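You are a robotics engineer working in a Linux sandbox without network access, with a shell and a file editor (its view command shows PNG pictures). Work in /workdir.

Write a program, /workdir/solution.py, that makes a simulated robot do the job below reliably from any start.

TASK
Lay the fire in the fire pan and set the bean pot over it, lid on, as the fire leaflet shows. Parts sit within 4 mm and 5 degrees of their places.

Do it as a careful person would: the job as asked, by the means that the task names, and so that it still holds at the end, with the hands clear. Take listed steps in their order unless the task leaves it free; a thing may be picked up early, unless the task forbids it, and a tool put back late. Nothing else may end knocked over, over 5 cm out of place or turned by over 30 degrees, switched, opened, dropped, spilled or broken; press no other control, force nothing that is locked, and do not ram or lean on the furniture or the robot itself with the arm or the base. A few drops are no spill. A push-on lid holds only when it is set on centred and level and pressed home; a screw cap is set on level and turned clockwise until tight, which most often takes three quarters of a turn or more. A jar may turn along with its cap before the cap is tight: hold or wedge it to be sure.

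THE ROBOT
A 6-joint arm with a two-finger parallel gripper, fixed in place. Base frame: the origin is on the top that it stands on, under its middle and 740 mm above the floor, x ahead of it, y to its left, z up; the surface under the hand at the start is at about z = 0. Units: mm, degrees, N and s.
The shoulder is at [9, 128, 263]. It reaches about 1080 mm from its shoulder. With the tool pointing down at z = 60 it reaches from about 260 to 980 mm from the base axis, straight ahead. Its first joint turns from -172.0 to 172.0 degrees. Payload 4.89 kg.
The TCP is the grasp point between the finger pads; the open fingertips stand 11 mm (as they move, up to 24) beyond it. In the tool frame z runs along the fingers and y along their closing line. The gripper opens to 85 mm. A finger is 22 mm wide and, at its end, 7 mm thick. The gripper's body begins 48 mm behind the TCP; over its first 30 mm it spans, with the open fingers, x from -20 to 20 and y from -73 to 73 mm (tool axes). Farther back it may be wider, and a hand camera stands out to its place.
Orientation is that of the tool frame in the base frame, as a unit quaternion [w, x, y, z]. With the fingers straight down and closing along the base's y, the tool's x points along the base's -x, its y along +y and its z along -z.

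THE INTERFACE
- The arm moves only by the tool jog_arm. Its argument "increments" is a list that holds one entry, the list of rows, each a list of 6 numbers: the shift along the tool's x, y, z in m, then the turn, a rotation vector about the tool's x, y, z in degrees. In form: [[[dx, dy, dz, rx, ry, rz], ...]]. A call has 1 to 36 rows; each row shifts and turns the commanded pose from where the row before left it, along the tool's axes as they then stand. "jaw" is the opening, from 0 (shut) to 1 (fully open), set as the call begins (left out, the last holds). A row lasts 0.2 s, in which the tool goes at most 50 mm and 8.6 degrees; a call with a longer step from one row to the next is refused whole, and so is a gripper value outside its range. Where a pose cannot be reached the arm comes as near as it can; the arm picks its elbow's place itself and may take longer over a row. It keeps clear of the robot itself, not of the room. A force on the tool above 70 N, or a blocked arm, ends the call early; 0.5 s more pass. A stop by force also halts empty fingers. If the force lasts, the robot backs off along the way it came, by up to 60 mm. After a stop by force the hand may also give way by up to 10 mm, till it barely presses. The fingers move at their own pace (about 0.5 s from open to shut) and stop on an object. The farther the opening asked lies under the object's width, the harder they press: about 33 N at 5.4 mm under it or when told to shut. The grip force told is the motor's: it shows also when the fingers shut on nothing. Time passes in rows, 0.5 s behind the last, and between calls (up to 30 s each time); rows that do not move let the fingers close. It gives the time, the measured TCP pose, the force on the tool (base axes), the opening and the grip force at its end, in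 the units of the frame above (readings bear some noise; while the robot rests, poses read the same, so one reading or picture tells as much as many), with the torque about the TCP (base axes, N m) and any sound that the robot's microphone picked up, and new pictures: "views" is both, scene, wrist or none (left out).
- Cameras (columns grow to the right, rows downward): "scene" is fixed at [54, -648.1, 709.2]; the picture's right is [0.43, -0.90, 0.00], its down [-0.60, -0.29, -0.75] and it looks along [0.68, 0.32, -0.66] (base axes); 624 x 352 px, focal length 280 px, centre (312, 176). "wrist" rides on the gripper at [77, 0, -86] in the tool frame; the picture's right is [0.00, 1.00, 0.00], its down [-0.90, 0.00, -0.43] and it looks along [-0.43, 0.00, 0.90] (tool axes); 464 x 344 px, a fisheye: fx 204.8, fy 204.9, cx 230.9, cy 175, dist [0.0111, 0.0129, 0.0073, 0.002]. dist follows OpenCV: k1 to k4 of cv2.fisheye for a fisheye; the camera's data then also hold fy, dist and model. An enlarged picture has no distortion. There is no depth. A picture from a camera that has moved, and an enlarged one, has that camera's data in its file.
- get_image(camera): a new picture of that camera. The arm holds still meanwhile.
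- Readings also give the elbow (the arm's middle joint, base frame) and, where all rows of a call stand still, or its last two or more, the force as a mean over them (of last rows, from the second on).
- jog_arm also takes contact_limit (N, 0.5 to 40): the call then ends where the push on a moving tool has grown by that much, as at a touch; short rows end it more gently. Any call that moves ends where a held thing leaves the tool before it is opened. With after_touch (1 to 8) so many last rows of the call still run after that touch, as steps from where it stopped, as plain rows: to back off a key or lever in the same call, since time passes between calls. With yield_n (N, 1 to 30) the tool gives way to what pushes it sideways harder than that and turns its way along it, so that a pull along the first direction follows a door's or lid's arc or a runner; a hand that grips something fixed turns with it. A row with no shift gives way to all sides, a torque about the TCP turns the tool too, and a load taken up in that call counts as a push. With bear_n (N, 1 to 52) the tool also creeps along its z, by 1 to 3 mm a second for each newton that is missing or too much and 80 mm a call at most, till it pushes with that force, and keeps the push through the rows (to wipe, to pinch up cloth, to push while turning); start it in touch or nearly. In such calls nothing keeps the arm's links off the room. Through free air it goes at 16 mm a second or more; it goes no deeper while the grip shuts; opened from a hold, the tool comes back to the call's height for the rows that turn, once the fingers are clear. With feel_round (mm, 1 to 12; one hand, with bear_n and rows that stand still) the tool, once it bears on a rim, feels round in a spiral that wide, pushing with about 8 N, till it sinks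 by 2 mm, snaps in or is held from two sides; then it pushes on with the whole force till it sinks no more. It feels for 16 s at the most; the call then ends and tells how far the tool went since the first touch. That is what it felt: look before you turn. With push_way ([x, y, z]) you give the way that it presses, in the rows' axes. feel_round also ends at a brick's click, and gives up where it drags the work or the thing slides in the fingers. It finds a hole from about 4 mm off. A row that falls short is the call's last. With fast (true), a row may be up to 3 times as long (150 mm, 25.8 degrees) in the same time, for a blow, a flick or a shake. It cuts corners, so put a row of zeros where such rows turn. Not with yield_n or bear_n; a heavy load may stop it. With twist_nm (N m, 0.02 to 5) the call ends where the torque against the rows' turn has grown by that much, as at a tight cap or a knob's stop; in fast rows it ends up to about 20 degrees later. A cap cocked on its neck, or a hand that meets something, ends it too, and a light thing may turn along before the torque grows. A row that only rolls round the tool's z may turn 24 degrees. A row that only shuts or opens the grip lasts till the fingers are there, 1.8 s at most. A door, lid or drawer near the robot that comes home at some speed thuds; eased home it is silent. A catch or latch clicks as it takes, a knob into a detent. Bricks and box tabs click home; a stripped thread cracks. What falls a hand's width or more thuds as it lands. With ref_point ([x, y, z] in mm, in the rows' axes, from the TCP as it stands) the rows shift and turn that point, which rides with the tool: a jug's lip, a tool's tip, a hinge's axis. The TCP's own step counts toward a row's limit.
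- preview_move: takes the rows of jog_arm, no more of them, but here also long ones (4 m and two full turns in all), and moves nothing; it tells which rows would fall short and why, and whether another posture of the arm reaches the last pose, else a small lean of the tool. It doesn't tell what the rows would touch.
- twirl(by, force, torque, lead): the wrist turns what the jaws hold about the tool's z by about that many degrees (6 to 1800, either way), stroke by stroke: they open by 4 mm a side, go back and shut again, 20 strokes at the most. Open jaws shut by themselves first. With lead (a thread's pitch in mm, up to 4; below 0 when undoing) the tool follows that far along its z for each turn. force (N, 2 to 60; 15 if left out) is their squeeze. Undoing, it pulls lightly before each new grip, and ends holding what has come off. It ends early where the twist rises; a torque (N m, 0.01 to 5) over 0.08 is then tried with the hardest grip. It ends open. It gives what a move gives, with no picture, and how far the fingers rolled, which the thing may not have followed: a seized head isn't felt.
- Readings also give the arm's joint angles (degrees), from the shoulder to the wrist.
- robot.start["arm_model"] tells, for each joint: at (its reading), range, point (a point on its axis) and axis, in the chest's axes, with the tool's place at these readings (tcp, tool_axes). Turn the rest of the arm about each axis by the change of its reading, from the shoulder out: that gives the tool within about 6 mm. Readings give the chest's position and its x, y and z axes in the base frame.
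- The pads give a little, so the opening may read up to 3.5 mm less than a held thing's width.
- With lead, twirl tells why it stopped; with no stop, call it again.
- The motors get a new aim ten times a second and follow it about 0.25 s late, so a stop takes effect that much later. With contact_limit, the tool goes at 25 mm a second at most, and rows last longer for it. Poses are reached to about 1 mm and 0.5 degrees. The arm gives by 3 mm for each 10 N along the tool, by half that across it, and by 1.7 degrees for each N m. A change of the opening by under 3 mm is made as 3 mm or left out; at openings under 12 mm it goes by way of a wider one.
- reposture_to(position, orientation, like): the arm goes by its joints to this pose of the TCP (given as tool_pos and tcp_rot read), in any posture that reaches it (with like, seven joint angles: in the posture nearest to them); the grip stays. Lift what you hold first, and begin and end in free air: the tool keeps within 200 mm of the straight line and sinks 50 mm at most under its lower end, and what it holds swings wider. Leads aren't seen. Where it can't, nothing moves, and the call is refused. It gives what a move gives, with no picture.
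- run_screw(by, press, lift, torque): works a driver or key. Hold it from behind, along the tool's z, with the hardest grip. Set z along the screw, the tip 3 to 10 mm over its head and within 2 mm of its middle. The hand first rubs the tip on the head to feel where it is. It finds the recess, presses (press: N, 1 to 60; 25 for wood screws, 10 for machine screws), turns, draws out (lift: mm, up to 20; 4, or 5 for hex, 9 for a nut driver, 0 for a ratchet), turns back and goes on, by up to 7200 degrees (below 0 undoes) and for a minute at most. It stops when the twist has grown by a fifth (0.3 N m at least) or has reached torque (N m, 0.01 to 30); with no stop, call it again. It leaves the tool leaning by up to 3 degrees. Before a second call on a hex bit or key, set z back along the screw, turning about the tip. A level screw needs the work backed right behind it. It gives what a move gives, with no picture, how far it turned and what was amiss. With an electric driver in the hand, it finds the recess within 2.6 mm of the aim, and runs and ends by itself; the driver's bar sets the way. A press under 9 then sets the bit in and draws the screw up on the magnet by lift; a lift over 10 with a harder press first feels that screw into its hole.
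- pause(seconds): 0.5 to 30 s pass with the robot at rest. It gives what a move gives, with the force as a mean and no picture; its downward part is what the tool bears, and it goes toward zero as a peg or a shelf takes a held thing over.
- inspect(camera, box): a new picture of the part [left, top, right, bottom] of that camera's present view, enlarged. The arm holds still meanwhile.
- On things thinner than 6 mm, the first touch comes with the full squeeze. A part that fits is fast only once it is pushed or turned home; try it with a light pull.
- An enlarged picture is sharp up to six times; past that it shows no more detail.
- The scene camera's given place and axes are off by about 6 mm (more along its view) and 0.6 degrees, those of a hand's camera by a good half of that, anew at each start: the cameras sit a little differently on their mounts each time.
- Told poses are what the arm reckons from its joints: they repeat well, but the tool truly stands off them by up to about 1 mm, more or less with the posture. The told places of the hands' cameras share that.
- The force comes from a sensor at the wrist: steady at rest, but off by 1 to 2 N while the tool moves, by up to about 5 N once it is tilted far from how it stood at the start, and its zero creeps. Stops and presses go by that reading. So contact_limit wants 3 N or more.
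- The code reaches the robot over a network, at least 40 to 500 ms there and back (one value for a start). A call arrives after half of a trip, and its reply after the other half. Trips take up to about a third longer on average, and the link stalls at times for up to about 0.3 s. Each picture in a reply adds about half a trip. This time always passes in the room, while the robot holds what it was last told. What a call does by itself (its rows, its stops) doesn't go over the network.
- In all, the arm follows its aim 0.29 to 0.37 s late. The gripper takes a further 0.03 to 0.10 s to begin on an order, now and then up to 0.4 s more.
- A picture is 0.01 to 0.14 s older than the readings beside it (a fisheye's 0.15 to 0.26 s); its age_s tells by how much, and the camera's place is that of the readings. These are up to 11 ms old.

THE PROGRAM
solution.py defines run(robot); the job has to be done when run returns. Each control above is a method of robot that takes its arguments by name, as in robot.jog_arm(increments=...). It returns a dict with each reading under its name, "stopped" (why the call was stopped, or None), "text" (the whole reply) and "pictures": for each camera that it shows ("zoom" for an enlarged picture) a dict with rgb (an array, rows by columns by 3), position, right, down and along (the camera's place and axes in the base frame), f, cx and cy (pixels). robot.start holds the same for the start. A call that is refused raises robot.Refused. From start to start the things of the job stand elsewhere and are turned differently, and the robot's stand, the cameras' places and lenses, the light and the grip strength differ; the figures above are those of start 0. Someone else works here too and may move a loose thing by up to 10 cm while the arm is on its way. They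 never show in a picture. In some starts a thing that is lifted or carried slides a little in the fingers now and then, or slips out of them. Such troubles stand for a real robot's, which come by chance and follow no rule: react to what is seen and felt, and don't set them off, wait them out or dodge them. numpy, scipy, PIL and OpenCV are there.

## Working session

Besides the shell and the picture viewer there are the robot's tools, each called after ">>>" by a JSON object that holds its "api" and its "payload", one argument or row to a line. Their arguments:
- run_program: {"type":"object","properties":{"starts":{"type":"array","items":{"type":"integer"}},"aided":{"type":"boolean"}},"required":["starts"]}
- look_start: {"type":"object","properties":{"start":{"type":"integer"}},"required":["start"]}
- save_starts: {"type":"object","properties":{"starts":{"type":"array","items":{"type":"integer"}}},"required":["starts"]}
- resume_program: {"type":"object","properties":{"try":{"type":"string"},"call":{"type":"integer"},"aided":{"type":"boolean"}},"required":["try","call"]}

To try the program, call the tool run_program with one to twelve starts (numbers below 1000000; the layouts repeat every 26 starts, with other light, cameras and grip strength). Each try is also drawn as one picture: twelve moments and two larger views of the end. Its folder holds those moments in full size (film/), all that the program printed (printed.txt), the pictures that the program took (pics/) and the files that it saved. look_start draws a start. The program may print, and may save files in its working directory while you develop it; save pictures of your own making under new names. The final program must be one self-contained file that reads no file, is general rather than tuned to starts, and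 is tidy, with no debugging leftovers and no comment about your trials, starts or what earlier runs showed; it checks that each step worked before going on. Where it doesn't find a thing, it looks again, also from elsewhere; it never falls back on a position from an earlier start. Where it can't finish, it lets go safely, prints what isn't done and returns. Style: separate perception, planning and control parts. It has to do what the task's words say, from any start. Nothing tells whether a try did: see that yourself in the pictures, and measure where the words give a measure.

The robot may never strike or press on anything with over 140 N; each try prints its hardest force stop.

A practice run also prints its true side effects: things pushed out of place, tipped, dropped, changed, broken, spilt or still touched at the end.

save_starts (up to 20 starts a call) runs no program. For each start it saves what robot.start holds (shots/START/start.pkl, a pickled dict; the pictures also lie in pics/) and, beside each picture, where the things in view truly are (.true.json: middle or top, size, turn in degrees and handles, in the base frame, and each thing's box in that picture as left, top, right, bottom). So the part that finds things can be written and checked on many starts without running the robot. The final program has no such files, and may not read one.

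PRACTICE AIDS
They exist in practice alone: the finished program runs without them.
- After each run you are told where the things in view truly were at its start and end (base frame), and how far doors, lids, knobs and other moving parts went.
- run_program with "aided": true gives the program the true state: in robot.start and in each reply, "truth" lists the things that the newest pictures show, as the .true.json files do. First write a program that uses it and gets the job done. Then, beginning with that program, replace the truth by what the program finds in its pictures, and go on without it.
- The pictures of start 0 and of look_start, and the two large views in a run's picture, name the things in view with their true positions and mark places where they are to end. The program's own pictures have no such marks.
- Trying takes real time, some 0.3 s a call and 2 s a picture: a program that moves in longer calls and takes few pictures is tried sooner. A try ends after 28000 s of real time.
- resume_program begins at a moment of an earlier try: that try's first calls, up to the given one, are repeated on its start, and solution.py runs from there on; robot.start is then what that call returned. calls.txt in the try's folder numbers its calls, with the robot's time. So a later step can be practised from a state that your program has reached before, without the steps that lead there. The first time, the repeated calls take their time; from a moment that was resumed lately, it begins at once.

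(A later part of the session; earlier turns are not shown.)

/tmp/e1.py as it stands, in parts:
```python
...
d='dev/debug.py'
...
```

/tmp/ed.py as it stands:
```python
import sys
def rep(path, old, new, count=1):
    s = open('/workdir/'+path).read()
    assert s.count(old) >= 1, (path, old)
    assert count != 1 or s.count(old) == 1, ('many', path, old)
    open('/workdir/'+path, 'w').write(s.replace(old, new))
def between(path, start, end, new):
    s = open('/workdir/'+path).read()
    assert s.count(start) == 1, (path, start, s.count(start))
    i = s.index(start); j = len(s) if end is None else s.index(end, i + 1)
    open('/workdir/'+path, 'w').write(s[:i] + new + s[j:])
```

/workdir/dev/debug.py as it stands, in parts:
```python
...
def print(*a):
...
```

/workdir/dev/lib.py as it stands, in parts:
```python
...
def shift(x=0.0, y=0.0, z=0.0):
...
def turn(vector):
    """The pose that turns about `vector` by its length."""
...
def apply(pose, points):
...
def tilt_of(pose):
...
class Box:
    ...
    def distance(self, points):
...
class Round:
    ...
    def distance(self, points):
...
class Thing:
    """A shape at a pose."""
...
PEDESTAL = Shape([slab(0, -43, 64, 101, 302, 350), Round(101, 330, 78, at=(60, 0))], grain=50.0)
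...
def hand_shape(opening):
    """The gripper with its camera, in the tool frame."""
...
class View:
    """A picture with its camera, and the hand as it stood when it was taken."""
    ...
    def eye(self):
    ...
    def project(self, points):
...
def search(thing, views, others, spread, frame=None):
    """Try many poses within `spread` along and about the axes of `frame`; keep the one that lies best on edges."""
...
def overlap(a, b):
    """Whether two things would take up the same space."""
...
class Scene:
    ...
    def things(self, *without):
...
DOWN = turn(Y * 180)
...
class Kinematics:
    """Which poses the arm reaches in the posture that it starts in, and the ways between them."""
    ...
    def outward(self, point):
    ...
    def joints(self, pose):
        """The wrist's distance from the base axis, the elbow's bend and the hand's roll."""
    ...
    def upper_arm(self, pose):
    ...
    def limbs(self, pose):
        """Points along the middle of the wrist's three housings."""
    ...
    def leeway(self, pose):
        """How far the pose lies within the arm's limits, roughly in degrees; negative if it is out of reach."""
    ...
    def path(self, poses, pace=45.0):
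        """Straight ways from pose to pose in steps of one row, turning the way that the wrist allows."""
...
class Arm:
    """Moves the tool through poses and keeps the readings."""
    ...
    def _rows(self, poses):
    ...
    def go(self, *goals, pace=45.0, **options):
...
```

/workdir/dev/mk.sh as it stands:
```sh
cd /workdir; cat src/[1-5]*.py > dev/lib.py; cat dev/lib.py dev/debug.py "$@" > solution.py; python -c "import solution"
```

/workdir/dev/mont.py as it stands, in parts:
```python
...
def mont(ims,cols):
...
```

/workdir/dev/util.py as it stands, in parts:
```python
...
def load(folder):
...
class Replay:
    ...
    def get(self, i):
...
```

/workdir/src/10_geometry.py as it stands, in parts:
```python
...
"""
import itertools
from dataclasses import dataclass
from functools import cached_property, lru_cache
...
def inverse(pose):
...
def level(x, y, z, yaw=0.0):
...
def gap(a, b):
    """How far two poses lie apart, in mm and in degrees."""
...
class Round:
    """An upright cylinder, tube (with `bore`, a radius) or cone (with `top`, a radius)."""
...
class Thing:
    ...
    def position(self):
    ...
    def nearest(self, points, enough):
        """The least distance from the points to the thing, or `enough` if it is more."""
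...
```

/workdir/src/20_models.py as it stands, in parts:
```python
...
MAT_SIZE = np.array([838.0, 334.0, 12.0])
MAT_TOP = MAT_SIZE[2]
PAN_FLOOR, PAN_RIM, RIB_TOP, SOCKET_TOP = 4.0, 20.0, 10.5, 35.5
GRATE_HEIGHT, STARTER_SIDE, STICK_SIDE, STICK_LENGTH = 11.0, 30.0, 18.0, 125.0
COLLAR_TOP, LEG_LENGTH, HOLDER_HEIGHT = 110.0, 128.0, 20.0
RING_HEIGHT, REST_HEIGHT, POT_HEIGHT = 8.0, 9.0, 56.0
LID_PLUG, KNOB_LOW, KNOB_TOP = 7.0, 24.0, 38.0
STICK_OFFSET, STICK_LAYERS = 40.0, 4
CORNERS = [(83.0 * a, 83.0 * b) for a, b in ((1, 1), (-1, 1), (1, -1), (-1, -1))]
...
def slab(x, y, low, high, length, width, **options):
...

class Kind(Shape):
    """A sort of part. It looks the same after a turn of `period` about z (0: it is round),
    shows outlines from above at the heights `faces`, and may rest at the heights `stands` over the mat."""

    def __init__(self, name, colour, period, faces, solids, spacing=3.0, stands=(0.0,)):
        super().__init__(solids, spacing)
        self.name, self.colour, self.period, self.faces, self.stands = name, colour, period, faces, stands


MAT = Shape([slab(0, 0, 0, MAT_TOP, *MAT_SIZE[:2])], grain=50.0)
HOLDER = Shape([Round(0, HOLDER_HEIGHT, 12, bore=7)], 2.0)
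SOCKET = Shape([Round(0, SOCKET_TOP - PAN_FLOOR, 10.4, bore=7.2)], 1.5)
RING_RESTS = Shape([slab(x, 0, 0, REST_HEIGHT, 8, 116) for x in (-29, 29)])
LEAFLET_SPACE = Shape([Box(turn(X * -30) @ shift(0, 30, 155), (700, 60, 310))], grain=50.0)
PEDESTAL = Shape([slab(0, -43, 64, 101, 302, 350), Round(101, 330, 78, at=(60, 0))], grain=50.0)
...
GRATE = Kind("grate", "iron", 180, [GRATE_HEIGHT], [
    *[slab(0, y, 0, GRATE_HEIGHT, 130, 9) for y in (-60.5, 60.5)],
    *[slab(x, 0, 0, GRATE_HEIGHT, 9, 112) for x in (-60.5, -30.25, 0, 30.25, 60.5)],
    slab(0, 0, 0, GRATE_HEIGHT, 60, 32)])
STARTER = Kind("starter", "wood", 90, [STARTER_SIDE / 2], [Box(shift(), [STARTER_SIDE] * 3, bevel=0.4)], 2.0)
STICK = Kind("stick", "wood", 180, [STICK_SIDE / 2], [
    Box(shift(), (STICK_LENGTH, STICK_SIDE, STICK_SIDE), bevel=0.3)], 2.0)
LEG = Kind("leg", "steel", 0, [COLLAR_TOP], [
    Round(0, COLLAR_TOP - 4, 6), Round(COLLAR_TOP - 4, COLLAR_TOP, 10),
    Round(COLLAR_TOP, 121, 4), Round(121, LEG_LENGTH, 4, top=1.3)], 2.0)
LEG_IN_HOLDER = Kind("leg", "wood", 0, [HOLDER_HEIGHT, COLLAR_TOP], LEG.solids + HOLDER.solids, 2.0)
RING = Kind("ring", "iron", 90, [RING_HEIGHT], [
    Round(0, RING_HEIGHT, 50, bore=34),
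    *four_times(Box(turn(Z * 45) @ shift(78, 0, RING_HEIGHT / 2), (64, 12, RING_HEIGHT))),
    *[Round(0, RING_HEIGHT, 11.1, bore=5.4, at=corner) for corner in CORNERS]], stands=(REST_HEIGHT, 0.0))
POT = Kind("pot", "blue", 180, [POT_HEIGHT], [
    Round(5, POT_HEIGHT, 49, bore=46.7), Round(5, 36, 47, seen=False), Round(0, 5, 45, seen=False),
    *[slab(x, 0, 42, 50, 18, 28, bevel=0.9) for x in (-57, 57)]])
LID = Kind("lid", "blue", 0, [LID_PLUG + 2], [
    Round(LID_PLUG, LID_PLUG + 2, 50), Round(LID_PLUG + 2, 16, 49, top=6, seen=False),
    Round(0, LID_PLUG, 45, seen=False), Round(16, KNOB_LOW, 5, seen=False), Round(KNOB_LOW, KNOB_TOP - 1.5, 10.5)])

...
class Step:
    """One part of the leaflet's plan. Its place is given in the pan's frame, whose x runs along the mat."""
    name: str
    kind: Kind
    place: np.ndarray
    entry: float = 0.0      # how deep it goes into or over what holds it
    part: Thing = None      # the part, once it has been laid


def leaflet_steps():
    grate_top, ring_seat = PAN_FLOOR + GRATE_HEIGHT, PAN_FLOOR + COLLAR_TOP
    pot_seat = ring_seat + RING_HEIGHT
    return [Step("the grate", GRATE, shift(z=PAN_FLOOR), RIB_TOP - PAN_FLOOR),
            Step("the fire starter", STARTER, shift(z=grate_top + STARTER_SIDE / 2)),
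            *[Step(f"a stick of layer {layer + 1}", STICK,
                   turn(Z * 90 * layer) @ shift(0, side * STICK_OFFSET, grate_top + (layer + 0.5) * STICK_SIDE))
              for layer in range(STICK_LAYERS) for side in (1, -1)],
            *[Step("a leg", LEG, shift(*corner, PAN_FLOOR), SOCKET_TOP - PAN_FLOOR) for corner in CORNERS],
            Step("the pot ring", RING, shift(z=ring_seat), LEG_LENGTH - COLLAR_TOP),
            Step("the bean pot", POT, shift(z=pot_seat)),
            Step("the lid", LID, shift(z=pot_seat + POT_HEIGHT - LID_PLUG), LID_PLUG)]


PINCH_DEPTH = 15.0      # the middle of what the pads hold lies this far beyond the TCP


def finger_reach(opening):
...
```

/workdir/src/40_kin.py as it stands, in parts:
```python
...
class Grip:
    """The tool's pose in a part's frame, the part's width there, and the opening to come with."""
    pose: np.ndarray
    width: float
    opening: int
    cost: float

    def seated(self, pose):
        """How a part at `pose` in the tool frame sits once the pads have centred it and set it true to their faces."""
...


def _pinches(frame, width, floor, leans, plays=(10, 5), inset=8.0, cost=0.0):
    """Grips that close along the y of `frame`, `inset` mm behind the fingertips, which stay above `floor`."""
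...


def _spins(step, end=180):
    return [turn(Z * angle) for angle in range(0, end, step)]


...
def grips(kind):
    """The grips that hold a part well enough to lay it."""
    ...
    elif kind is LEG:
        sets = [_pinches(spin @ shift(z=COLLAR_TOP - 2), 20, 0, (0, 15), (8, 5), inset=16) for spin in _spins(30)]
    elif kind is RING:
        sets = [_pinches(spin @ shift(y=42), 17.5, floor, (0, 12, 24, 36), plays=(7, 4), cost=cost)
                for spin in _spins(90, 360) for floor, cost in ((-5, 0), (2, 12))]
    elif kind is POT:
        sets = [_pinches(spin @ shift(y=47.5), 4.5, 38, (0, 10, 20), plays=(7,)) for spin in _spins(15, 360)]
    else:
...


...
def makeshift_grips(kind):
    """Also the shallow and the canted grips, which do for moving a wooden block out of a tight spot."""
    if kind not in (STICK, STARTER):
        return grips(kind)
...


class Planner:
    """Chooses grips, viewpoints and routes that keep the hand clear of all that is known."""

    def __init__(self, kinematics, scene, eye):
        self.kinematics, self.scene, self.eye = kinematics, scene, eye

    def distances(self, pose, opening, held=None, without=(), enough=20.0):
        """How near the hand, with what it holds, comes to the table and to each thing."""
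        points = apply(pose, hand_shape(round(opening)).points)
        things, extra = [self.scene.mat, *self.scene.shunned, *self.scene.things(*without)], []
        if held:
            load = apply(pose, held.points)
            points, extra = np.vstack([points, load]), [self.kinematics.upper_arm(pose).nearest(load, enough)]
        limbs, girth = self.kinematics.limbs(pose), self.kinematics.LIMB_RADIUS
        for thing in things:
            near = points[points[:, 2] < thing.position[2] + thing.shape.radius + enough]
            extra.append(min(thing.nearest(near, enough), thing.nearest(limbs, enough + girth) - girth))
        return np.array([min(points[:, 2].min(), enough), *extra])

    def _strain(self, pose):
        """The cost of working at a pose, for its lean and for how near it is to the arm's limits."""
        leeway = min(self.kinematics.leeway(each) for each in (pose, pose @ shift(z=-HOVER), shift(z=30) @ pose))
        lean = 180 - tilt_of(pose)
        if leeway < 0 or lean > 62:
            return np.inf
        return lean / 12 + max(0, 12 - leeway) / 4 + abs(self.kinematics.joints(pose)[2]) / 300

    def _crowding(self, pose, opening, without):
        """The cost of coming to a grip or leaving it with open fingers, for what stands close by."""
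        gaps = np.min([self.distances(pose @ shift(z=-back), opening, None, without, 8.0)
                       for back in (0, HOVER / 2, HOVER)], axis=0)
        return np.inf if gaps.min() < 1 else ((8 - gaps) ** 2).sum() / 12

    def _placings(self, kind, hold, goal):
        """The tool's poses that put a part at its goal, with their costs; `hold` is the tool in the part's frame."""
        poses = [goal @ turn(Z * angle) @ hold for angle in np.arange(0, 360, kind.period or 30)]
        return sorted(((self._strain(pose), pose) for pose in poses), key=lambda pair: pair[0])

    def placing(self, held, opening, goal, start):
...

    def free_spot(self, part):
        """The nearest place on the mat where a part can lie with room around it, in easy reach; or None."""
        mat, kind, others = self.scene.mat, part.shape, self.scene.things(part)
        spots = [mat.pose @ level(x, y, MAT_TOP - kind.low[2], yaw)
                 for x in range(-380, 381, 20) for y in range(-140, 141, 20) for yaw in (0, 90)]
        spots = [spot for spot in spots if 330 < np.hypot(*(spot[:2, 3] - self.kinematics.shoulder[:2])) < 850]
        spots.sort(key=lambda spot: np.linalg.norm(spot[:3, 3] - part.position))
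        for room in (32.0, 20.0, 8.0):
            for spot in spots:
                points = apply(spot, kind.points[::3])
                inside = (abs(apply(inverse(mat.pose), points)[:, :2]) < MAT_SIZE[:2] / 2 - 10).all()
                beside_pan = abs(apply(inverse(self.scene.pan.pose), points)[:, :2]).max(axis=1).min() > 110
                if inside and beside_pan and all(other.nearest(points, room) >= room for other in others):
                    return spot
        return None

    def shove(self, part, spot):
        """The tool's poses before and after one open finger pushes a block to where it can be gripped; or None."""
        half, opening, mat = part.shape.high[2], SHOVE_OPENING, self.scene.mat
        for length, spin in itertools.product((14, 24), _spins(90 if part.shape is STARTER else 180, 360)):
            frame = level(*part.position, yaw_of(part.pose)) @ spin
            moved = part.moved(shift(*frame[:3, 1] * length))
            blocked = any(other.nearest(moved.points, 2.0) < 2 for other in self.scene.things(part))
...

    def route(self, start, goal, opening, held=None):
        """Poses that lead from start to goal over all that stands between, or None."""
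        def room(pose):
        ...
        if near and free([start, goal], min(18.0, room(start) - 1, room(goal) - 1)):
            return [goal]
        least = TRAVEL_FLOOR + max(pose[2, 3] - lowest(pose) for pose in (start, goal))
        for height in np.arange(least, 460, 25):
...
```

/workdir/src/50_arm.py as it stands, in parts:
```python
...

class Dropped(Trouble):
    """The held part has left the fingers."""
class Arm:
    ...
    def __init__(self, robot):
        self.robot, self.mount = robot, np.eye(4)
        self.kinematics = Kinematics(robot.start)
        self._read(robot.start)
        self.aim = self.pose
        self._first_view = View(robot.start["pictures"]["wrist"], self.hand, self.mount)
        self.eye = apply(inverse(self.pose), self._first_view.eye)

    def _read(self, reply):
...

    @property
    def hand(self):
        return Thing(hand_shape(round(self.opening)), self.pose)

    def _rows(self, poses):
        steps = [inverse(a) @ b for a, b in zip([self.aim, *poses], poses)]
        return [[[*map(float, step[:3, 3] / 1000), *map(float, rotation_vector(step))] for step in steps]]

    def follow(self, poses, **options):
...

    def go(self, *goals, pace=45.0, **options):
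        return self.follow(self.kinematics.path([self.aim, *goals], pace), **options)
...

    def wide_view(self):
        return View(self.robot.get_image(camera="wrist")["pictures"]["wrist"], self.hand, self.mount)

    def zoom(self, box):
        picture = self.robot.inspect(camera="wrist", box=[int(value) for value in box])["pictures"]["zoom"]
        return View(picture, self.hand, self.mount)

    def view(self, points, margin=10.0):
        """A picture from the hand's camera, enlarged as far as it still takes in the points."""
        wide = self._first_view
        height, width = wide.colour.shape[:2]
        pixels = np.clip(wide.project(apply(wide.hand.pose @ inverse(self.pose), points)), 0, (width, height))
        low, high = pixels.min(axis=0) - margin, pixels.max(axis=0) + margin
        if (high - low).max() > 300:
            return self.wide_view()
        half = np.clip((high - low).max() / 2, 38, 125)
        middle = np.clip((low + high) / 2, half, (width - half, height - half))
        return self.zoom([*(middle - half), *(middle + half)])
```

View /workdir/start0/pics/000_scene.png

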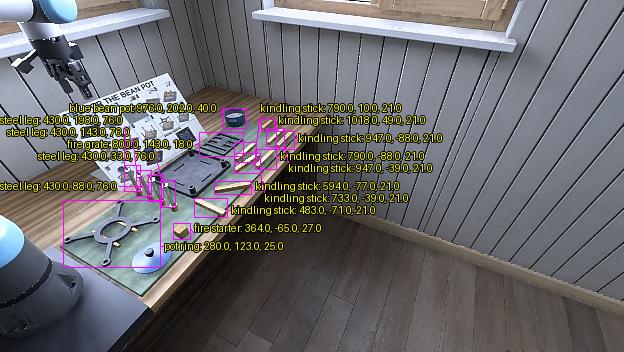

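```bash
cd /workdir && python - <<'E'
import pickle
for s in range(0,26,3):
    st=pickle.load(open(f'shots/{s}/start.pkl','rb')); p=st['pictures']['scene']
    print(s, {k:(v if k!='rgb' else v.shape) for k,v in p.items() if k in ('f','dist','position','rgb','model')})
E
cat > dev/exp_prev.py <<'E'
def _run(robot):
    arm = Arm(robot); kin = arm.kinematics
    rng = np.random.default_rng(int(abs(robot.start['pictures']['scene']['position'][0]) * 10))
    arm.go(shift(520, 60, 260) @ DOWN)
    out = []
    while len(out) < 420:
        b = np.radians(rng.uniform(-60, 50)); r = rng.uniform(90, 380)
        p = np.array([60 + r * np.cos(b), r * np.sin(b), rng.uniform(20, 400)])
        o = kin.outward(p); a = np.cross(o, Z)
        pose = shift(*p) @ turn(a * rng.uniform(-55, 30) + o * rng.uniform(-25, 25)) @ turn(Z * rng.uniform(-180, 180)) @ DOWN
        if not -10 < kin.leeway(pose) < 25 or abs(kin.joints(pose)[2]) > 160: continue
        far = shift(*o * 200) @ pose
        poses = [far, shift(*o * 100) @ pose, shift(*o * 50) @ pose, pose]
        mid = kin.path([arm.aim, far]); mid = mid[len(mid) // 2]
        try:
            r = robot.preview_move(increments=arm._rows([mid] + poses))
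        except robot.Refused as e:
            print('refused', e); continue
        out.append((pose, r['text'], r.get('would fall short')))
    pickle.dump(out, open('prev.pkl', 'wb'))
E
sh dev/mk.sh dev/exp_prev.py
```

```text
0 {'position': array([  54. , -648.1,  709.2]), 'f': 279.8, 'rgb': (352, 624, 3)}
3 {'position': array([222.5, 498.1, 708.1]), 'f': 273.4, 'rgb': (352, 624, 3)}
6 {'position': array([220. , 495.9, 708.9]), 'f': 259.7, 'rgb': (352, 624, 3)}
9 {'position': array([  52.9, -646.4,  709.3]), 'f': 264.3, 'rgb': (352, 624, 3)}
12 {'position': array([401.8, 497.4, 708.1]), 'f': 274.4, 'rgb': (352, 624, 3)}
15 {'position': array([ 398.5, -645.9,  709. ]), 'f': 212.8, 'rgb': (352, 624, 3)}
18 {'position': array([  52.7, -495.8,  550.1]), 'f': 232.8, 'rgb': (352, 624, 3)}
21 {'position': array([  52. , -496.5,  708.8]), 'f': 289.3, 'rgb': (352, 624, 3)}
24 {'position': array([220.3, 495.3, 549.5]), 'f': 215.5, 'rgb': (352, 624, 3)}
```

>>> {"api": "run_program", "payload": {
  "starts": [4],
  "aided": true
}}

```text
start 4: the program ran to its end; ended at 46 s after 423 calls; force stops 0; side effects: none; picture: runs/022_start4/film.png
truly, at the start (base frame, mm): fire grate middle [750.0, 93.0, 18.0], turned 0.0 degrees; fire starter middle [304.0, -85.0, 27.0], turned -6.0 degrees; kindling stick middle [474.0, -85.0, 21.0], turned -177.0 degrees; kindling stick middle [470.0, -160.0, 21.0], turned -174.0 degrees; kindling stick middle [740.0, -40.0, 21.0], turned 0.0 degrees; kindling stick middle [740.0, -89.0, 21.0], turned 0.0 degrees; kindling stick middle [740.0, -138.0, 21.0], turned 0.0 degrees; kindling stick middle [897.0, -40.0, 21.0], turned 0.0 degrees; kindling stick middle [956.0, 20.0, 21.0], turned -9.0 degrees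; kindling stick middle [897.0, -138.0, 21.0], turned 0.0 degrees; steel leg middle [380.0, -17.0, 76.0], turned 0.0 degrees; steel leg middle [380.0, 38.0, 76.0], turned 0.0 degrees; steel leg middle [380.0, 93.0, 76.0], turned 0.0 degrees; steel leg middle [380.0, 148.0, 76.0], turned 0.0 degrees; pot ring middle [230.0, 73.0, 25.0], turned 0.0 degrees; blue bean pot middle [904.0, 155.0, 40.0], turned 156.0 degrees
truly, at the end (base frame, mm): fire grate middle [750.0, 93.0, 18.0], turned 0.0 degrees; fire starter middle [304.0, -85.0, 27.0], turned -6.0 degrees; kindling stick middle [474.0, -85.0, 21.0], turned -177.0 degrees; kindling stick middle [470.0, -160.0, 21.0], turned -174.0 degrees; kindling stick middle [740.0, -40.0, 21.0], turned 0.0 degrees; kindling stick middle [740.0, -89.0, 21.0], turned 0.0 degrees; kindling stick middle [740.0, -138.0, 21.0], turned 0.0 degrees; kindling stick middle [897.0, -40.0, 21.0], turned 0.0 degrees; kindling stick middle [956.0, 20.0, 21.0], turned -9.0 degrees; kindling stick middle [897.0, -138.0, 21.0], turned 0.0 degrees; steel leg middle [380.0, -17.0, 76.0], turned 0.0 degrees; steel leg middle [380.0, 38.0, 76.0], turned 0.0 degrees; steel leg middle [380.0, 93.0, 76.0], turned 0.0 degrees; steel leg middle [380.0, 148.0, 76.0], turned 0.0 degrees; pot ring middle [230.0, 73.0, 25.0], turned 0.0 degrees; blue bean pot middle [904.0, 155.0, 40.0], turned 156.0 degrees
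```

```bash
cd /workdir && cat dev/m.py; ls shots/3 shots/3/pics; python - <<'E'
import pickle,sys,cv2
sys.path.insert(0,'dev')
from mont import mont
ims=[]
for s in (3,6,12,15,18,24):
    st=pickle.load(open(f'shots/{s}/start.pkl','rb')); ims.append(st['pictures']['scene']['rgb'][...,::-1].copy())
cv2.imwrite('pics/sc.jpg',mont(ims,2))
E
cat > dev/t14.py <<'E'
from util import *
from collections import Counter
out=pickle.load(open('/workdir/runs/022_start4/prev.pkl','rb'))
st=pickle.load(open('/workdir/shots/4/start.pkl','rb')); kin=Kinematics(st)
print(out[0][1:], out[1][1:]);
import re
print(Counter(re.sub(r'[\d.]+','N',t)[:230] for p,t,w in out).most_common(12))
E
cd dev && python t14.py
```

```text
import sys,cv2
sys.path.insert(0,'/workdir/dev')
from mont import mont
out=sys.argv[1]; cols=int(sys.argv[2]); sc=float(sys.argv[3])
ims=[]
for f in sys.argv[4:]:
    im=cv2.imread(f); im=cv2.resize(im,None,fx=sc,fy=sc,interpolation=cv2.INTER_CUBIC if sc>=1 else cv2.INTER_AREA)
    cv2.putText(im,f.split('/')[-1][:-4],(5,14),0,0.45,(0,255,255),1); ims.append(im)
cv2.imwrite(out,mont(ims,cols))
shots/3:
pics
start.pkl

shots/3/pics:
000_scene.json
000_scene.png
000_scene.true.json
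000_wrist.json
000_wrist.png
000_wrist.true.json
('every row is in reach', None) ('every row is in reach', None)
[('every row is in reach', 292), ("would fall short: row N (row N: the arm would meet the robot's body; short by N mm and N degrees; no clear posture reaches the last pose from here; it does with the tool turned by [-N, N, N] degrees about the base axes)", 33), ("would fall short: row N (row N: the arm would meet the robot's body; short by N mm and N degrees; no clear posture reaches the last pose from here)", 19), ("would fall short: row N, N (row N: the arm would meet the robot's body; short by N mm and N degrees; no clear posture reaches the last pose from here)", 14), ("would fall short: row N (row N: the arm would meet the robot's body; short by N mm and N degrees; no clear posture reaches the last pose from here; it does with the tool turned by [N, N, N] degrees about the base axes)", 12), ("would fall short: row N (row N: the arm would meet the robot's body; short by N mm and N degrees; no clear posture reaches the last pose from here; it does with the tool turned by [-N, N, -N] degrees about the base axes)", 12), ("would fall short: row N (row N: the arm would meet the robot's body; short by N mm and N degrees; no clear posture reaches the last pose from here; it does with the tool turned by [N, N, -N] degrees about the base axes)", 8), ("would fall short: row N (row N: the arm would meet the robot's body; short by N mm and N degrees; no clear posture reaches the last pose from here; it does with the tool turned by [-N, -N, -N] degrees about the base axes)", 7), ("would fall short: row N (row N: the arm would meet the robot's body; short by N mm and N degrees; no clear posture reaches the last pose from here; it does with the tool turned by [-N, -N, N]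 degrees about the base axes)", 7), ("would fall short: row N (row N: the arm would meet the robot's body; short by N mm and N degrees; no clear posture reaches the last pose from here; it does with the tool turned by [N, -N, N] degrees about the base axes)", 4), ("would fall short: row N (row N: the arm would meet the robot's body; short by N mm and N degrees; another posture of the arm reaches the last pose)", 2), ("would fall short: row N (row N: the arm would meet the robot's body; short by N mm and N degrees; no clear posture reaches the last pose from here; it does with the tool turned by [N, -N, -N] degrees about the base axes)", 2)]
```

View /workdir/pics/sc.jpg

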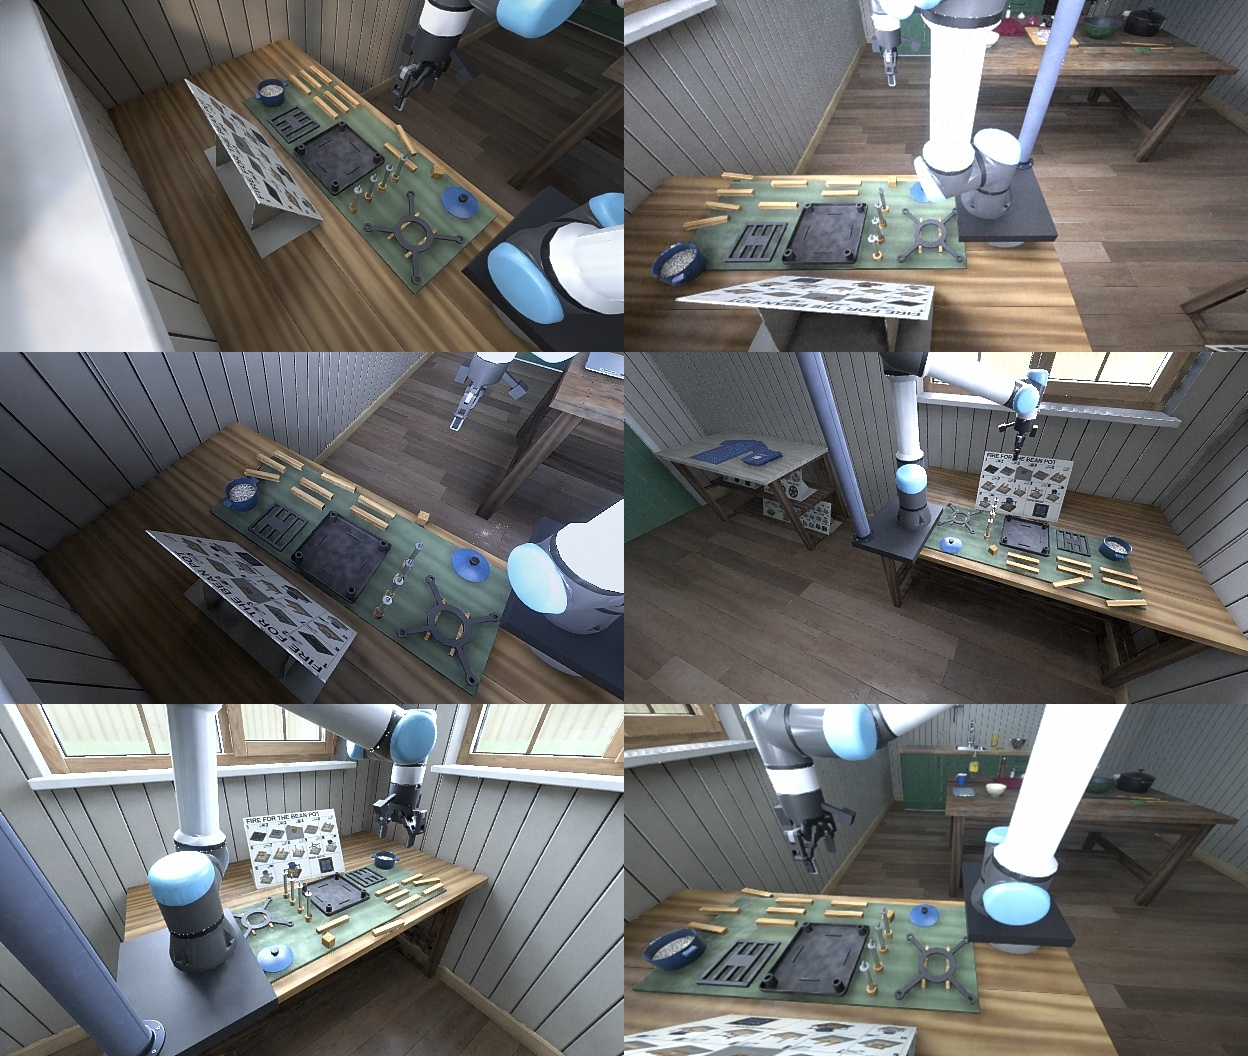

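```bash
cd /workdir/dev && cat > t14.py <<'E'
from util import *
import re
out=pickle.load(open('/workdir/runs/022_start4/prev.pkl','rb'))
st=pickle.load(open('/workdir/shots/4/start.pkl','rb')); kin=Kinematics(st)
rows=[]
ped=Thing(PEDESTAL,np.eye(4))
for p,t,w in out:
    r,b,roll=kin.joints(p); pts=apply(p,hand_shape(85).points)
    ua=kin.upper_arm(p).distance(pts).min(); hp=ped.distance(pts).min(); lp=ped.distance(kin.limbs(p)).min()-60; lu=kin.upper_arm(p).distance(kin.limbs(p)).min()-60
    bad=t!='every row is in reach'
    m=re.search(r'short by ([\d.]+)',t)
    rows.append((bad,r,b,ua,hp,lp,lu,180-tilt_of(p),p[2,3],float(m.group(1)) if m else 0, kin.leeway(p)))
R=np.array(rows)
ok=R[R[:,0]==0]; bad=R[R[:,0]==1]
print('bad r b ua hp lp lu lean z short lee')
print('ok min',ok.min(axis=0),'\nok max',ok.max(axis=0))
sel=bad[(bad[:,3]>0)&(bad[:,4]>0)&(bad[:,2]<160)]
print(len(sel)); print(sel[np.argsort(sel[:,2])].round(0)[:,1:])
print('ok with small ua/hp'); print(ok[(ok[:,3]<12)|(ok[:,4]<12)|(ok[:,2]>160)].round(0)[:25,1:])
E
python t14.py
```

```text
bad r b ua hp lp lu lean z short lee
ok min [   0.    182.66   90.65  -65.98   -1.92   -5.96 -100.14    1.91   22.15    0.     -8.67] 
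ok max [  0.   546.88 159.81 258.62 272.41 406.11 343.2   57.59 398.71   0.    24.99]
8
[[ 265.  127.  111.  155.  221.    3.   19.  386.    8.   11.]
 [ 294.  150.   15.    7.   55.   58.   46.  139.    9.   17.]
 [ 195.  150.    8.   97.   80.  -84.   28.  251.    4.   -2.]
 [ 217.  153.    1.   47.   54.  -54.    9.  190.   16.    8.]
 [ 182.  153.    3.   70.   62. -102.   16.  222.    3.   -9.]
 [ 226.  156.   18.   12.   25.  -42.   24.  178.   11.    5.]
 [ 244.  159.   43.   84.  -11.  -21.    9.  118.    5.   -2.]
 [ 240.  159.  100.  148.  -10.  -24.   30.  190.    4.   -2.]]
ok with small ua/hp
[[ 242.  132.  -35.   23.  162.  -14.   29.  320.    0.   21.]
 [ 211.  145.  -43.    8.  104.  -61.   16.  246.    0.    5.]
 [ 212.  134.   10.  113.  189.  -60.   13.  358.    0.    6.]
 [ 227.  134.  -45.   15.  146.  -32.   37.  333.    0.   14.]
 [ 249.  151.    6.   30.   51.  -14.   22.  190.    0.   14.]
 [ 308.  129.    3.   11.  166.   93.   56.  326.    0.   22.]
 [ 236.  149.    5.   18.   75.  -29.   26.  221.    0.   18.]
 [ 302.  154.  101.   -2.   45.   56.   31.   31.    0.    8.]
 [ 217.  125.   -4.  102.  235.  -56.    5.  388.    0.    8.]
 [ 192.  139.  -45.   63.  138.  -85.   36.  322.    0.   -4.]
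 [ 245.  155.    1.    6.   26.  -19.   27.  173.    0.    8.]
 [ 282.  155.    4.   42.   27.   38.   32.   74.    0.    7.]
 [ 271.  157.    3.   36.   11.   21.   27.   82.    0.    3.]
 [ 214.  147.   -1.    8.   95.  -55.   18.  229.    0.    7.]
 [ 327.  146.   63.   12.   99.  110.   54.   73.    0.   24.]
 [ 207.  133.   -8.   84.  192.  -68.   15.  356.    0.    3.]
 [ 184.  130.  -24.   48.  195. -100.    4.  361.    0.   -8.]
 [ 302.  146.   12.   39.   77.   73.   45.  153.    0.   24.]
 [ 267.  153.    4.   14.   34.   13.   31.  153.    0.   12.]
 [ 269.  150.    7.   54.   56.   15.   25.  168.    0.   18.]
 [ 203.  129.    9.  118.  213.  -74.    8.  370.    0.    1.]
 [ 214.  137.  -50.   55.  142.  -54.   20.  295.    0.    7.]
 [ 206.  132.  -47.   16.  173.  -66.   19.  341.    0.    3.]
 [ 215.  135.  -22.   68.  167.  -58.   19.  328.    0.    7.]
 [ 264.  148.   -8.   21.   66.   11.   27.  181.    0.   20.]]
```

```bash
cd /workdir && cat > /tmp/e1.py <<'E'
import sys; sys.path.insert(0,'/workdir/dev')
from ed import *
M='src/20_models.py'
between(M,'class Kind(Shape):','MAT = Shape','''class Kind(Shape):
    """A sort of part.

    It looks the same after a turn of `period` about z (0: it is round), shows outlines from above at the heights
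    `faces`, may rest at the heights `stands` over the mat, and goes `entry` deep into or over what holds it.
    """

    def __init__(self, name, colour, period, faces, solids, spacing=3.0, stands=(0.0,), entry=0.0):
        super().__init__(solids, spacing)
        self.name, self.colour, self.period, self.faces = name, colour, period, faces
        self.stands, self.entry = stands, entry


''')
rep(M,"    slab(0, 0, 0, GRATE_HEIGHT, 60, 32)])","    slab(0, 0, 0, GRATE_HEIGHT, 60, 32)], entry=RIB_TOP - PAN_FLOOR)")
rep(M,"Round(121, LEG_LENGTH, 4, top=1.3)], 2.0)","Round(121, LEG_LENGTH, 4, top=1.3)], 2.0, entry=SOCKET_TOP - PAN_FLOOR)")
rep(M,'''RING = Kind("ring"''','''LYING_LEG = Kind("leg", "steel", 360, [0.0], [      # its outline from above; LYING is the leg's pose in this frame
    slab(-11, 0, -6, 0, 106, 12), slab(44, 0, -6, 0, 4, 20), slab(54, 0, -6, 0, 16, 8)], 2.0)
LYING = shift(-LEG_LENGTH / 2) @ turn(Y * 88) @ turn(Z * 180)
RING = Kind("ring"''')
rep(M,"for corner in CORNERS]], stands=(REST_HEIGHT, 0.0))","for corner in CORNERS]],\n    stands=(REST_HEIGHT, 0.0), entry=LEG_LENGTH - COLLAR_TOP)")
rep(M,"Round(KNOB_LOW, KNOB_TOP - 1.5, 10.5)])","Round(KNOB_LOW, KNOB_TOP - 1.5, 10.5)],\n    entry=LID_PLUG)")
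between(M,'''    """One part of the leaflet's plan.''','PINCH_DEPTH = ','''    """One part of the leaflet's plan. Its place is given in the pan's frame, whose x runs along the mat."""
    name: str
    kind: Kind
    place: np.ndarray
    tier: int               # the steps of one tier may be done in any order
    part: Thing = None      # the part, once it has been laid


def leaflet_steps():
    grate_top, ring_seat = PAN_FLOOR + GRATE_HEIGHT, PAN_FLOOR + COLLAR_TOP
    pot_seat = ring_seat + RING_HEIGHT
    tiers = [("the grate", GRATE, [shift(z=PAN_FLOOR)]),
             ("the fire starter", STARTER, [shift(z=grate_top + STARTER_SIDE / 2)]),
             *[(f"a stick of layer {layer + 1}", STICK,
                [turn(Z * 90 * layer) @ shift(0, y, grate_top + (layer + 0.5) * STICK_SIDE)
                 for y in (STICK_OFFSET, -STICK_OFFSET)]) for layer in range(STICK_LAYERS)],
             ("a leg", LEG, [shift(*corner, PAN_FLOOR) for corner in CORNERS]),
             ("the pot ring", RING, [shift(z=ring_seat)]),
             ("the bean pot", POT, [shift(z=pot_seat)]),
             ("the lid", LID, [shift(z=pot_seat + POT_HEIGHT - LID_PLUG)])]
    return [Step(name, kind, place, tier) for tier, (name, kind, places) in enumerate(tiers) for place in places]


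''')
G='src/10_geometry.py'
rep(G,'''    @property
    def points(self):
        return apply(self.pose, self.shape.points)
''','''    @property
    def middle(self):
        return apply(self.pose, (self.shape.low + self.shape.high) / 2)

    @property
    def points(self):
        return apply(self.pose, self.shape.points)
''')
rep(G,"import itertools\n","import copy\nimport itertools\n")

K='src/40_kin.py'
rep(K,'''    """The tool's pose in a part's frame, the part's width there, and the opening to come with."""
    pose: np.ndarray
    width: float
    opening: int
    cost: float
''','''    """The tool's pose in a part's frame, the part's width there, and the opening to come with."""
    pose: np.ndarray
    width: float
    opening: int
    cost: float
    grounded: bool = False      # the part is so flat that the fingertips have to feel for the mat
''')
between(K,'def _pinches(','def _spins','''def _pinches(frame, width, floor, leans, plays=(10, 5), inset=8.0, cost=0.0, grounded=False):
    """Grips that close along the y of `frame`, `inset` mm behind the fingertips, which stay above `floor`."""
    for flip, lean, play in itertools.product((0, 180), sorted({*leans, *np.negative(leans)}), plays):
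        dip = inset * np.cos(np.radians(lean)) + 11 * abs(np.sin(np.radians(lean)))
        pose = shift(z=max(0, floor + dip - frame[2, 3])) @ frame @ turn(Z * flip) @ DOWN @ turn(Y * lean)
        yield Grip(pose @ shift(z=inset - finger_reach(width)), width, round(width + 2 * play),
                   cost + 0.2 * (plays[0] - play), grounded)


def _ring_pinches(raised_leans, flat_leans, cost=0.0):
    """Grips on the ring's rim: for when the fingertips can reach below it, and for when it lies flat."""
    for spin in _spins(90, 360):
        yield from _pinches(spin @ shift(y=42), 17.5, -5, raised_leans, (7, 4), cost=cost)
        yield from _pinches(spin @ shift(y=42), 17.5, 2, flat_leans, (7, 4), cost=cost + 12, grounded=True)


def _shaft_pinches():
    """Slanting grips on the shaft of a lying leg, with which it can be stood up."""
    for height, slant, cant in itertools.product((64, 76), (35, 45, 55), (0, -15, 15)):
        frame = LYING @ turn(Z * cant) @ shift(z=height) @ inverse(turn(Y * 88) @ turn(Z * 180))
        for grip in _pinches(frame, 12, -3.5 - abs(cant) / 10, (slant,), (8, 4), cost=6 + abs(cant) / 8):
            if grip.pose[0, 2] < 0:
                yield replace(grip, pose=inverse(LYING) @ grip.pose)


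''')
rep(G,"from dataclasses import dataclass","from dataclasses import dataclass, replace")
rep(K,'''inset=16) for spin in _spins(30)]
''','''inset=16) for spin in _spins(30)]
        sets.append(_shaft_pinches())
''')
between(K,"        sets = [_pinches(spin @ shift(y=42), 17.5, floor","    elif kind is POT","        sets = [_ring_pinches((0, 8, 16, 20, 24), (0, 10))]\n")
rep(K,'''    """Also the shallow and the canted grips, which do for moving a wooden block out of a tight spot."""
''','''    """Also the shallow, canted and steeply leaning grips, which do for moving a part out of a tight spot."""
    if kind is RING:
        return [*grips(kind), *_ring_pinches((30, 36), (17, 24, 32, 40), cost=20)]
''')
between(K,'class Planner:','    def _placings','''class Planner:
    """Chooses grips, viewpoints and routes that keep the hand clear of all that is known."""

    def __init__(self, kinematics, scene, eye):
        self.kinematics, self.scene, self.eye = kinematics, scene, eye
        self.mishaps = []       # poses of the tool at which something went wrong

    def distances(self, pose, opening, held=None, without=(), enough=20.0):
        """How near the hand, with what it holds, comes to the table, to the upper arm and to each thing."""
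        points = apply(pose, hand_shape(round(opening)).points)
        if held:
            points = np.vstack([points, apply(pose, held.points)])
        limbs, girth = self.kinematics.limbs(pose), self.kinematics.LIMB_RADIUS
        gaps = [min(points[:, 2].min(), enough), self.kinematics.upper_arm(pose).nearest(points, enough)]
        for thing in [self.scene.mat, *self.scene.shunned, *self.scene.things(*without)]:
            near = points[points[:, 2] < thing.position[2] + thing.shape.radius + enough]
            gaps.append(min(thing.nearest(near, enough), thing.nearest(limbs, enough + girth) - girth))
        return np.array(gaps)

    def _strain(self, pose):
        """The cost of working at a pose: for its lean, for the arm's limits and for what has gone wrong there."""
        leeway = min(self.kinematics.leeway(each) for each in (pose, pose @ shift(z=-HOVER), shift(z=20) @ pose))
        lean = 180 - tilt_of(pose)
        if leeway < 0 or lean > 62:
            return np.inf
        mishaps = sum((np.array(gap(pose, other)) < (12, 12)).all() for other in self.mishaps)
        return lean / 12 + max(0, 12 - leeway) / 4 + abs(self.kinematics.joints(pose)[2]) / 300 + 2 * mishaps

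    def _crowding(self, pose, opening, without):
        """The cost of coming to a grip or leaving it with open fingers, for what stands close by."""
        gaps = 8.0
        for back in (0, HOVER / 2, HOVER):
            gaps = np.minimum(gaps, self.distances(pose @ shift(z=-back), opening, None, without, 8.0))
            if gaps.min() < 1:
                return np.inf
        return ((8 - gaps) ** 2).sum() / 12

''')
between(K,'    def free_spot(self','    def shove(self','''    def free_spot(self, part):
        """The nearest place where a part can lie with room around it, in easy reach; or None."""
        scene, kind, others = self.scene, part.shape, self.scene.things(part)
        for rests in (thing for thing in scene.fixtures if thing.shape is RING_RESTS and kind is RING):
            spot = Thing(RING, rests.pose @ shift(z=REST_HEIGHT))
            if gap(spot.pose, part.pose)[0] > 6 and not any(overlap(spot, other) for other in others):
                return spot.pose
        resting = shift(z=MAT_TOP + 8) @ LYING if kind is LEG else shift(z=MAT_TOP - kind.low[2])
        spots = [scene.mat.pose @ level(x, y, 0, yaw) @ resting
                 for x in range(-380, 381, 20) for y in range(-140, 141, 20) for yaw in (0, 90)]
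        spots = [spot for spot in spots if 330 < np.hypot(*(spot[:2, 3] - self.kinematics.shoulder[:2])) < 850]
        spots.sort(key=lambda spot: np.linalg.norm(spot[:3, 3] - part.position))
        for room in (32.0, 20.0, 8.0):
            for spot in spots:
                points = apply(spot, kind.points[::3])
                inside = (abs(apply(inverse(scene.mat.pose), points)[:, :2]) < MAT_SIZE[:2] / 2 - 10).all()
                if (inside and not scene.over_pan(points, 8).any()
                        and all(other.nearest(points, room) >= room for other in others)):
                    return spot
        return None

''')
rep(K,'''        poses = [goal @ turn(Z * angle) @ hold for angle in np.arange(0, 360, kind.period or 30)]
''','''        angles = np.arange(0, 360, kind.period or 15) if tilt_of(goal) < 45 else [0]
        poses = [goal @ turn(Z * angle) @ hold for angle in angles]
''')
rep(K,'''    def route(self, start, goal, opening, held=None):
        """Poses that lead from start to goal over all that stands between, or None."""''','''    def routes(self, start, goal, opening, held=None):
        """Lists of poses that lead from start to goal over all that stands between, the lowest first."""''')
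between(K,"            return [goal]\n",None,'''            yield [goal]
        least = TRAVEL_FLOOR + max(pose[2, 3] - lowest(pose) for pose in (start, goal))
        for height in np.arange(least, 460, 25):
            up, down = climb(start, height), climb(goal, height)
            if up and down and free([up[-1], down[-1]], 18.0):
                yield up[1:] + down[::-1]
''')

A='src/50_arm.py'
rep(A,'''class Dropped(Trouble):''','''class NoWay(Trouble):
    """The hand can't be brought to a pose."""


class Dropped(Trouble):''')
rep(A,'''        self.robot, self.mount = robot, np.eye(4)
''','''        self.robot, self.mounts = robot, {"wrist": np.eye(4), "scene": np.eye(4)}
''')
rep(A,'''        self._first_view = View(robot.start["pictures"]["wrist"], self.hand, self.mount)
        self.eye = apply(inverse(self.pose), self._first_view.eye)
''','''        self.first_views = {camera: View(robot.start["pictures"][camera], self.hand, mount)
                            for camera, mount in self.mounts.items()}
        self.eye = apply(inverse(self.pose), self.first_views["wrist"].eye)
''')
rep(A,'''    def go(self, *goals''','''    def reaches(self, goals):
        """Whether the arm can follow a route; near its limits it is asked."""
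        poses = self.kinematics.path([self.aim, *goals])
        if min(map(self.kinematics.leeway, poses)) > 30:
            return True
        some = poses[::-(1 + len(poses) // self.MOST_ROWS)][::-1]
        return not self.robot.preview_move(increments=self._rows(some)).get("would fall short")

    def go(self, *goals''')
between(A,'    def wide_view(self):',None,'''    def wide_view(self):
        return View(self.robot.get_image(camera="wrist")["pictures"]["wrist"], self.hand, self.mounts["wrist"])

    def zoom(self, box, camera="wrist"):
        picture = self.robot.inspect(camera=camera, box=[int(value) for value in box])["pictures"]["zoom"]
        return View(picture, self.hand, self.mounts[camera])

    def view(self, points, camera="wrist", margin=10.0):
        """A picture that is enlarged as far as it still takes in the points."""
        wide = self.first_views[camera]
        if camera == "wrist":
            points = apply(wide.hand.pose @ inverse(self.pose), points)
        height, width = wide.colour.shape[:2]
        pixels = np.clip(wide.project(points), 0, (width, height))
        low, high = pixels.min(axis=0) - margin, pixels.max(axis=0) + margin
        if camera == "wrist" and (high - low).max() > 300:
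            return self.wide_view()
        half = np.clip((high - low).max() / 2, 38, 125)
        middle = np.clip((low + high) / 2, half, (width - half, height - half))
        return self.zoom([*(middle - half), *(middle + half)], camera)
''')
E
python /tmp/e1.py && sh dev/mk.sh && python - <<'E'
import sys; sys.path.insert(0,'/workdir/dev')
from util import *
gs=[g for g in grips(LEG) if g.width==12]
print(len(gs))
leg=Thing(LEG, shift(z=8)@LYING); print(leg.points.min(axis=0), leg.points.max(axis=0), leg.pose)
for g in gs[:24:2]:
    p=leg.pose@g.pose; pts=apply(p,hand_shape(g.opening).points)
    print(g.pose[:3,3], g.pose[:3,2], p[:3,2], round(pts[:,2].min(),1), apply(g.pose,[0,0,finger_reach(12)-8]))
E
```

```text
72
[-64.21  -9.93   2.  ] [63.97  9.93 21.83] [[ -0.03  -0.     1.   -64.  ]
 [  0.    -1.     0.     0.  ]
 [  1.     0.     0.03   8.  ]
 [  0.     0.     0.     1.  ]]
[20.22  0.   74.12] [-0.8 -0.  -0.6] [-0.57 -0.   -0.82] 5.0 [ 7.12  0.   64.25]
[20.22  0.   74.12] [-0.8 -0.  -0.6] [-0.57  0.   -0.82] 5.0 [ 7.12  0.   64.25]
[18.28 -3.39 74.07] [-0.77  0.21 -0.6 ] [-0.57 -0.21 -0.79] -1.4 [ 5.63  0.   64.2 ]
[18.28 -3.39 74.07] [-0.77  0.21 -0.6 ] [-0.57 -0.21 -0.79] -1.4 [ 5.63  0.   64.2 ]
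[18.28  3.39 74.07] [-0.77 -0.21 -0.6 ] [-0.57  0.21 -0.79] -1.4 [ 5.63  0.   64.2 ]
[18.28  3.39 74.07] [-0.77 -0.21 -0.6 ] [-0.57  0.21 -0.79] -1.4 [ 5.63  0.   64.2 ]
[18.88  0.   76.26] [-0.68 -0.   -0.73] [-0.71  0.   -0.71] 4.9 [ 7.7   0.   64.27]
[18.88  0.   76.26] [-0.68 -0.   -0.73] [-0.71  0.   -0.71] 4.9 [ 7.7   0.   64.27]
[17.   -2.89 76.21] [-0.66  0.18 -0.73] [-0.71 -0.18 -0.68] -1.5 [ 6.2   0.   64.22]
[17.   -2.89 76.21] [-0.66  0.18 -0.73] [-0.71 -0.18 -0.68] -1.5 [ 6.2   0.   64.22]
[17.    2.89 76.21] [-0.66 -0.18 -0.73] [-0.71  0.18 -0.68] -1.5 [ 6.2   0.   64.22]
[17.    2.89 76.21] [-0.66 -0.18 -0.73] [-0.71  0.18 -0.68] -1.5 [ 6.2   0.   64.22]
```

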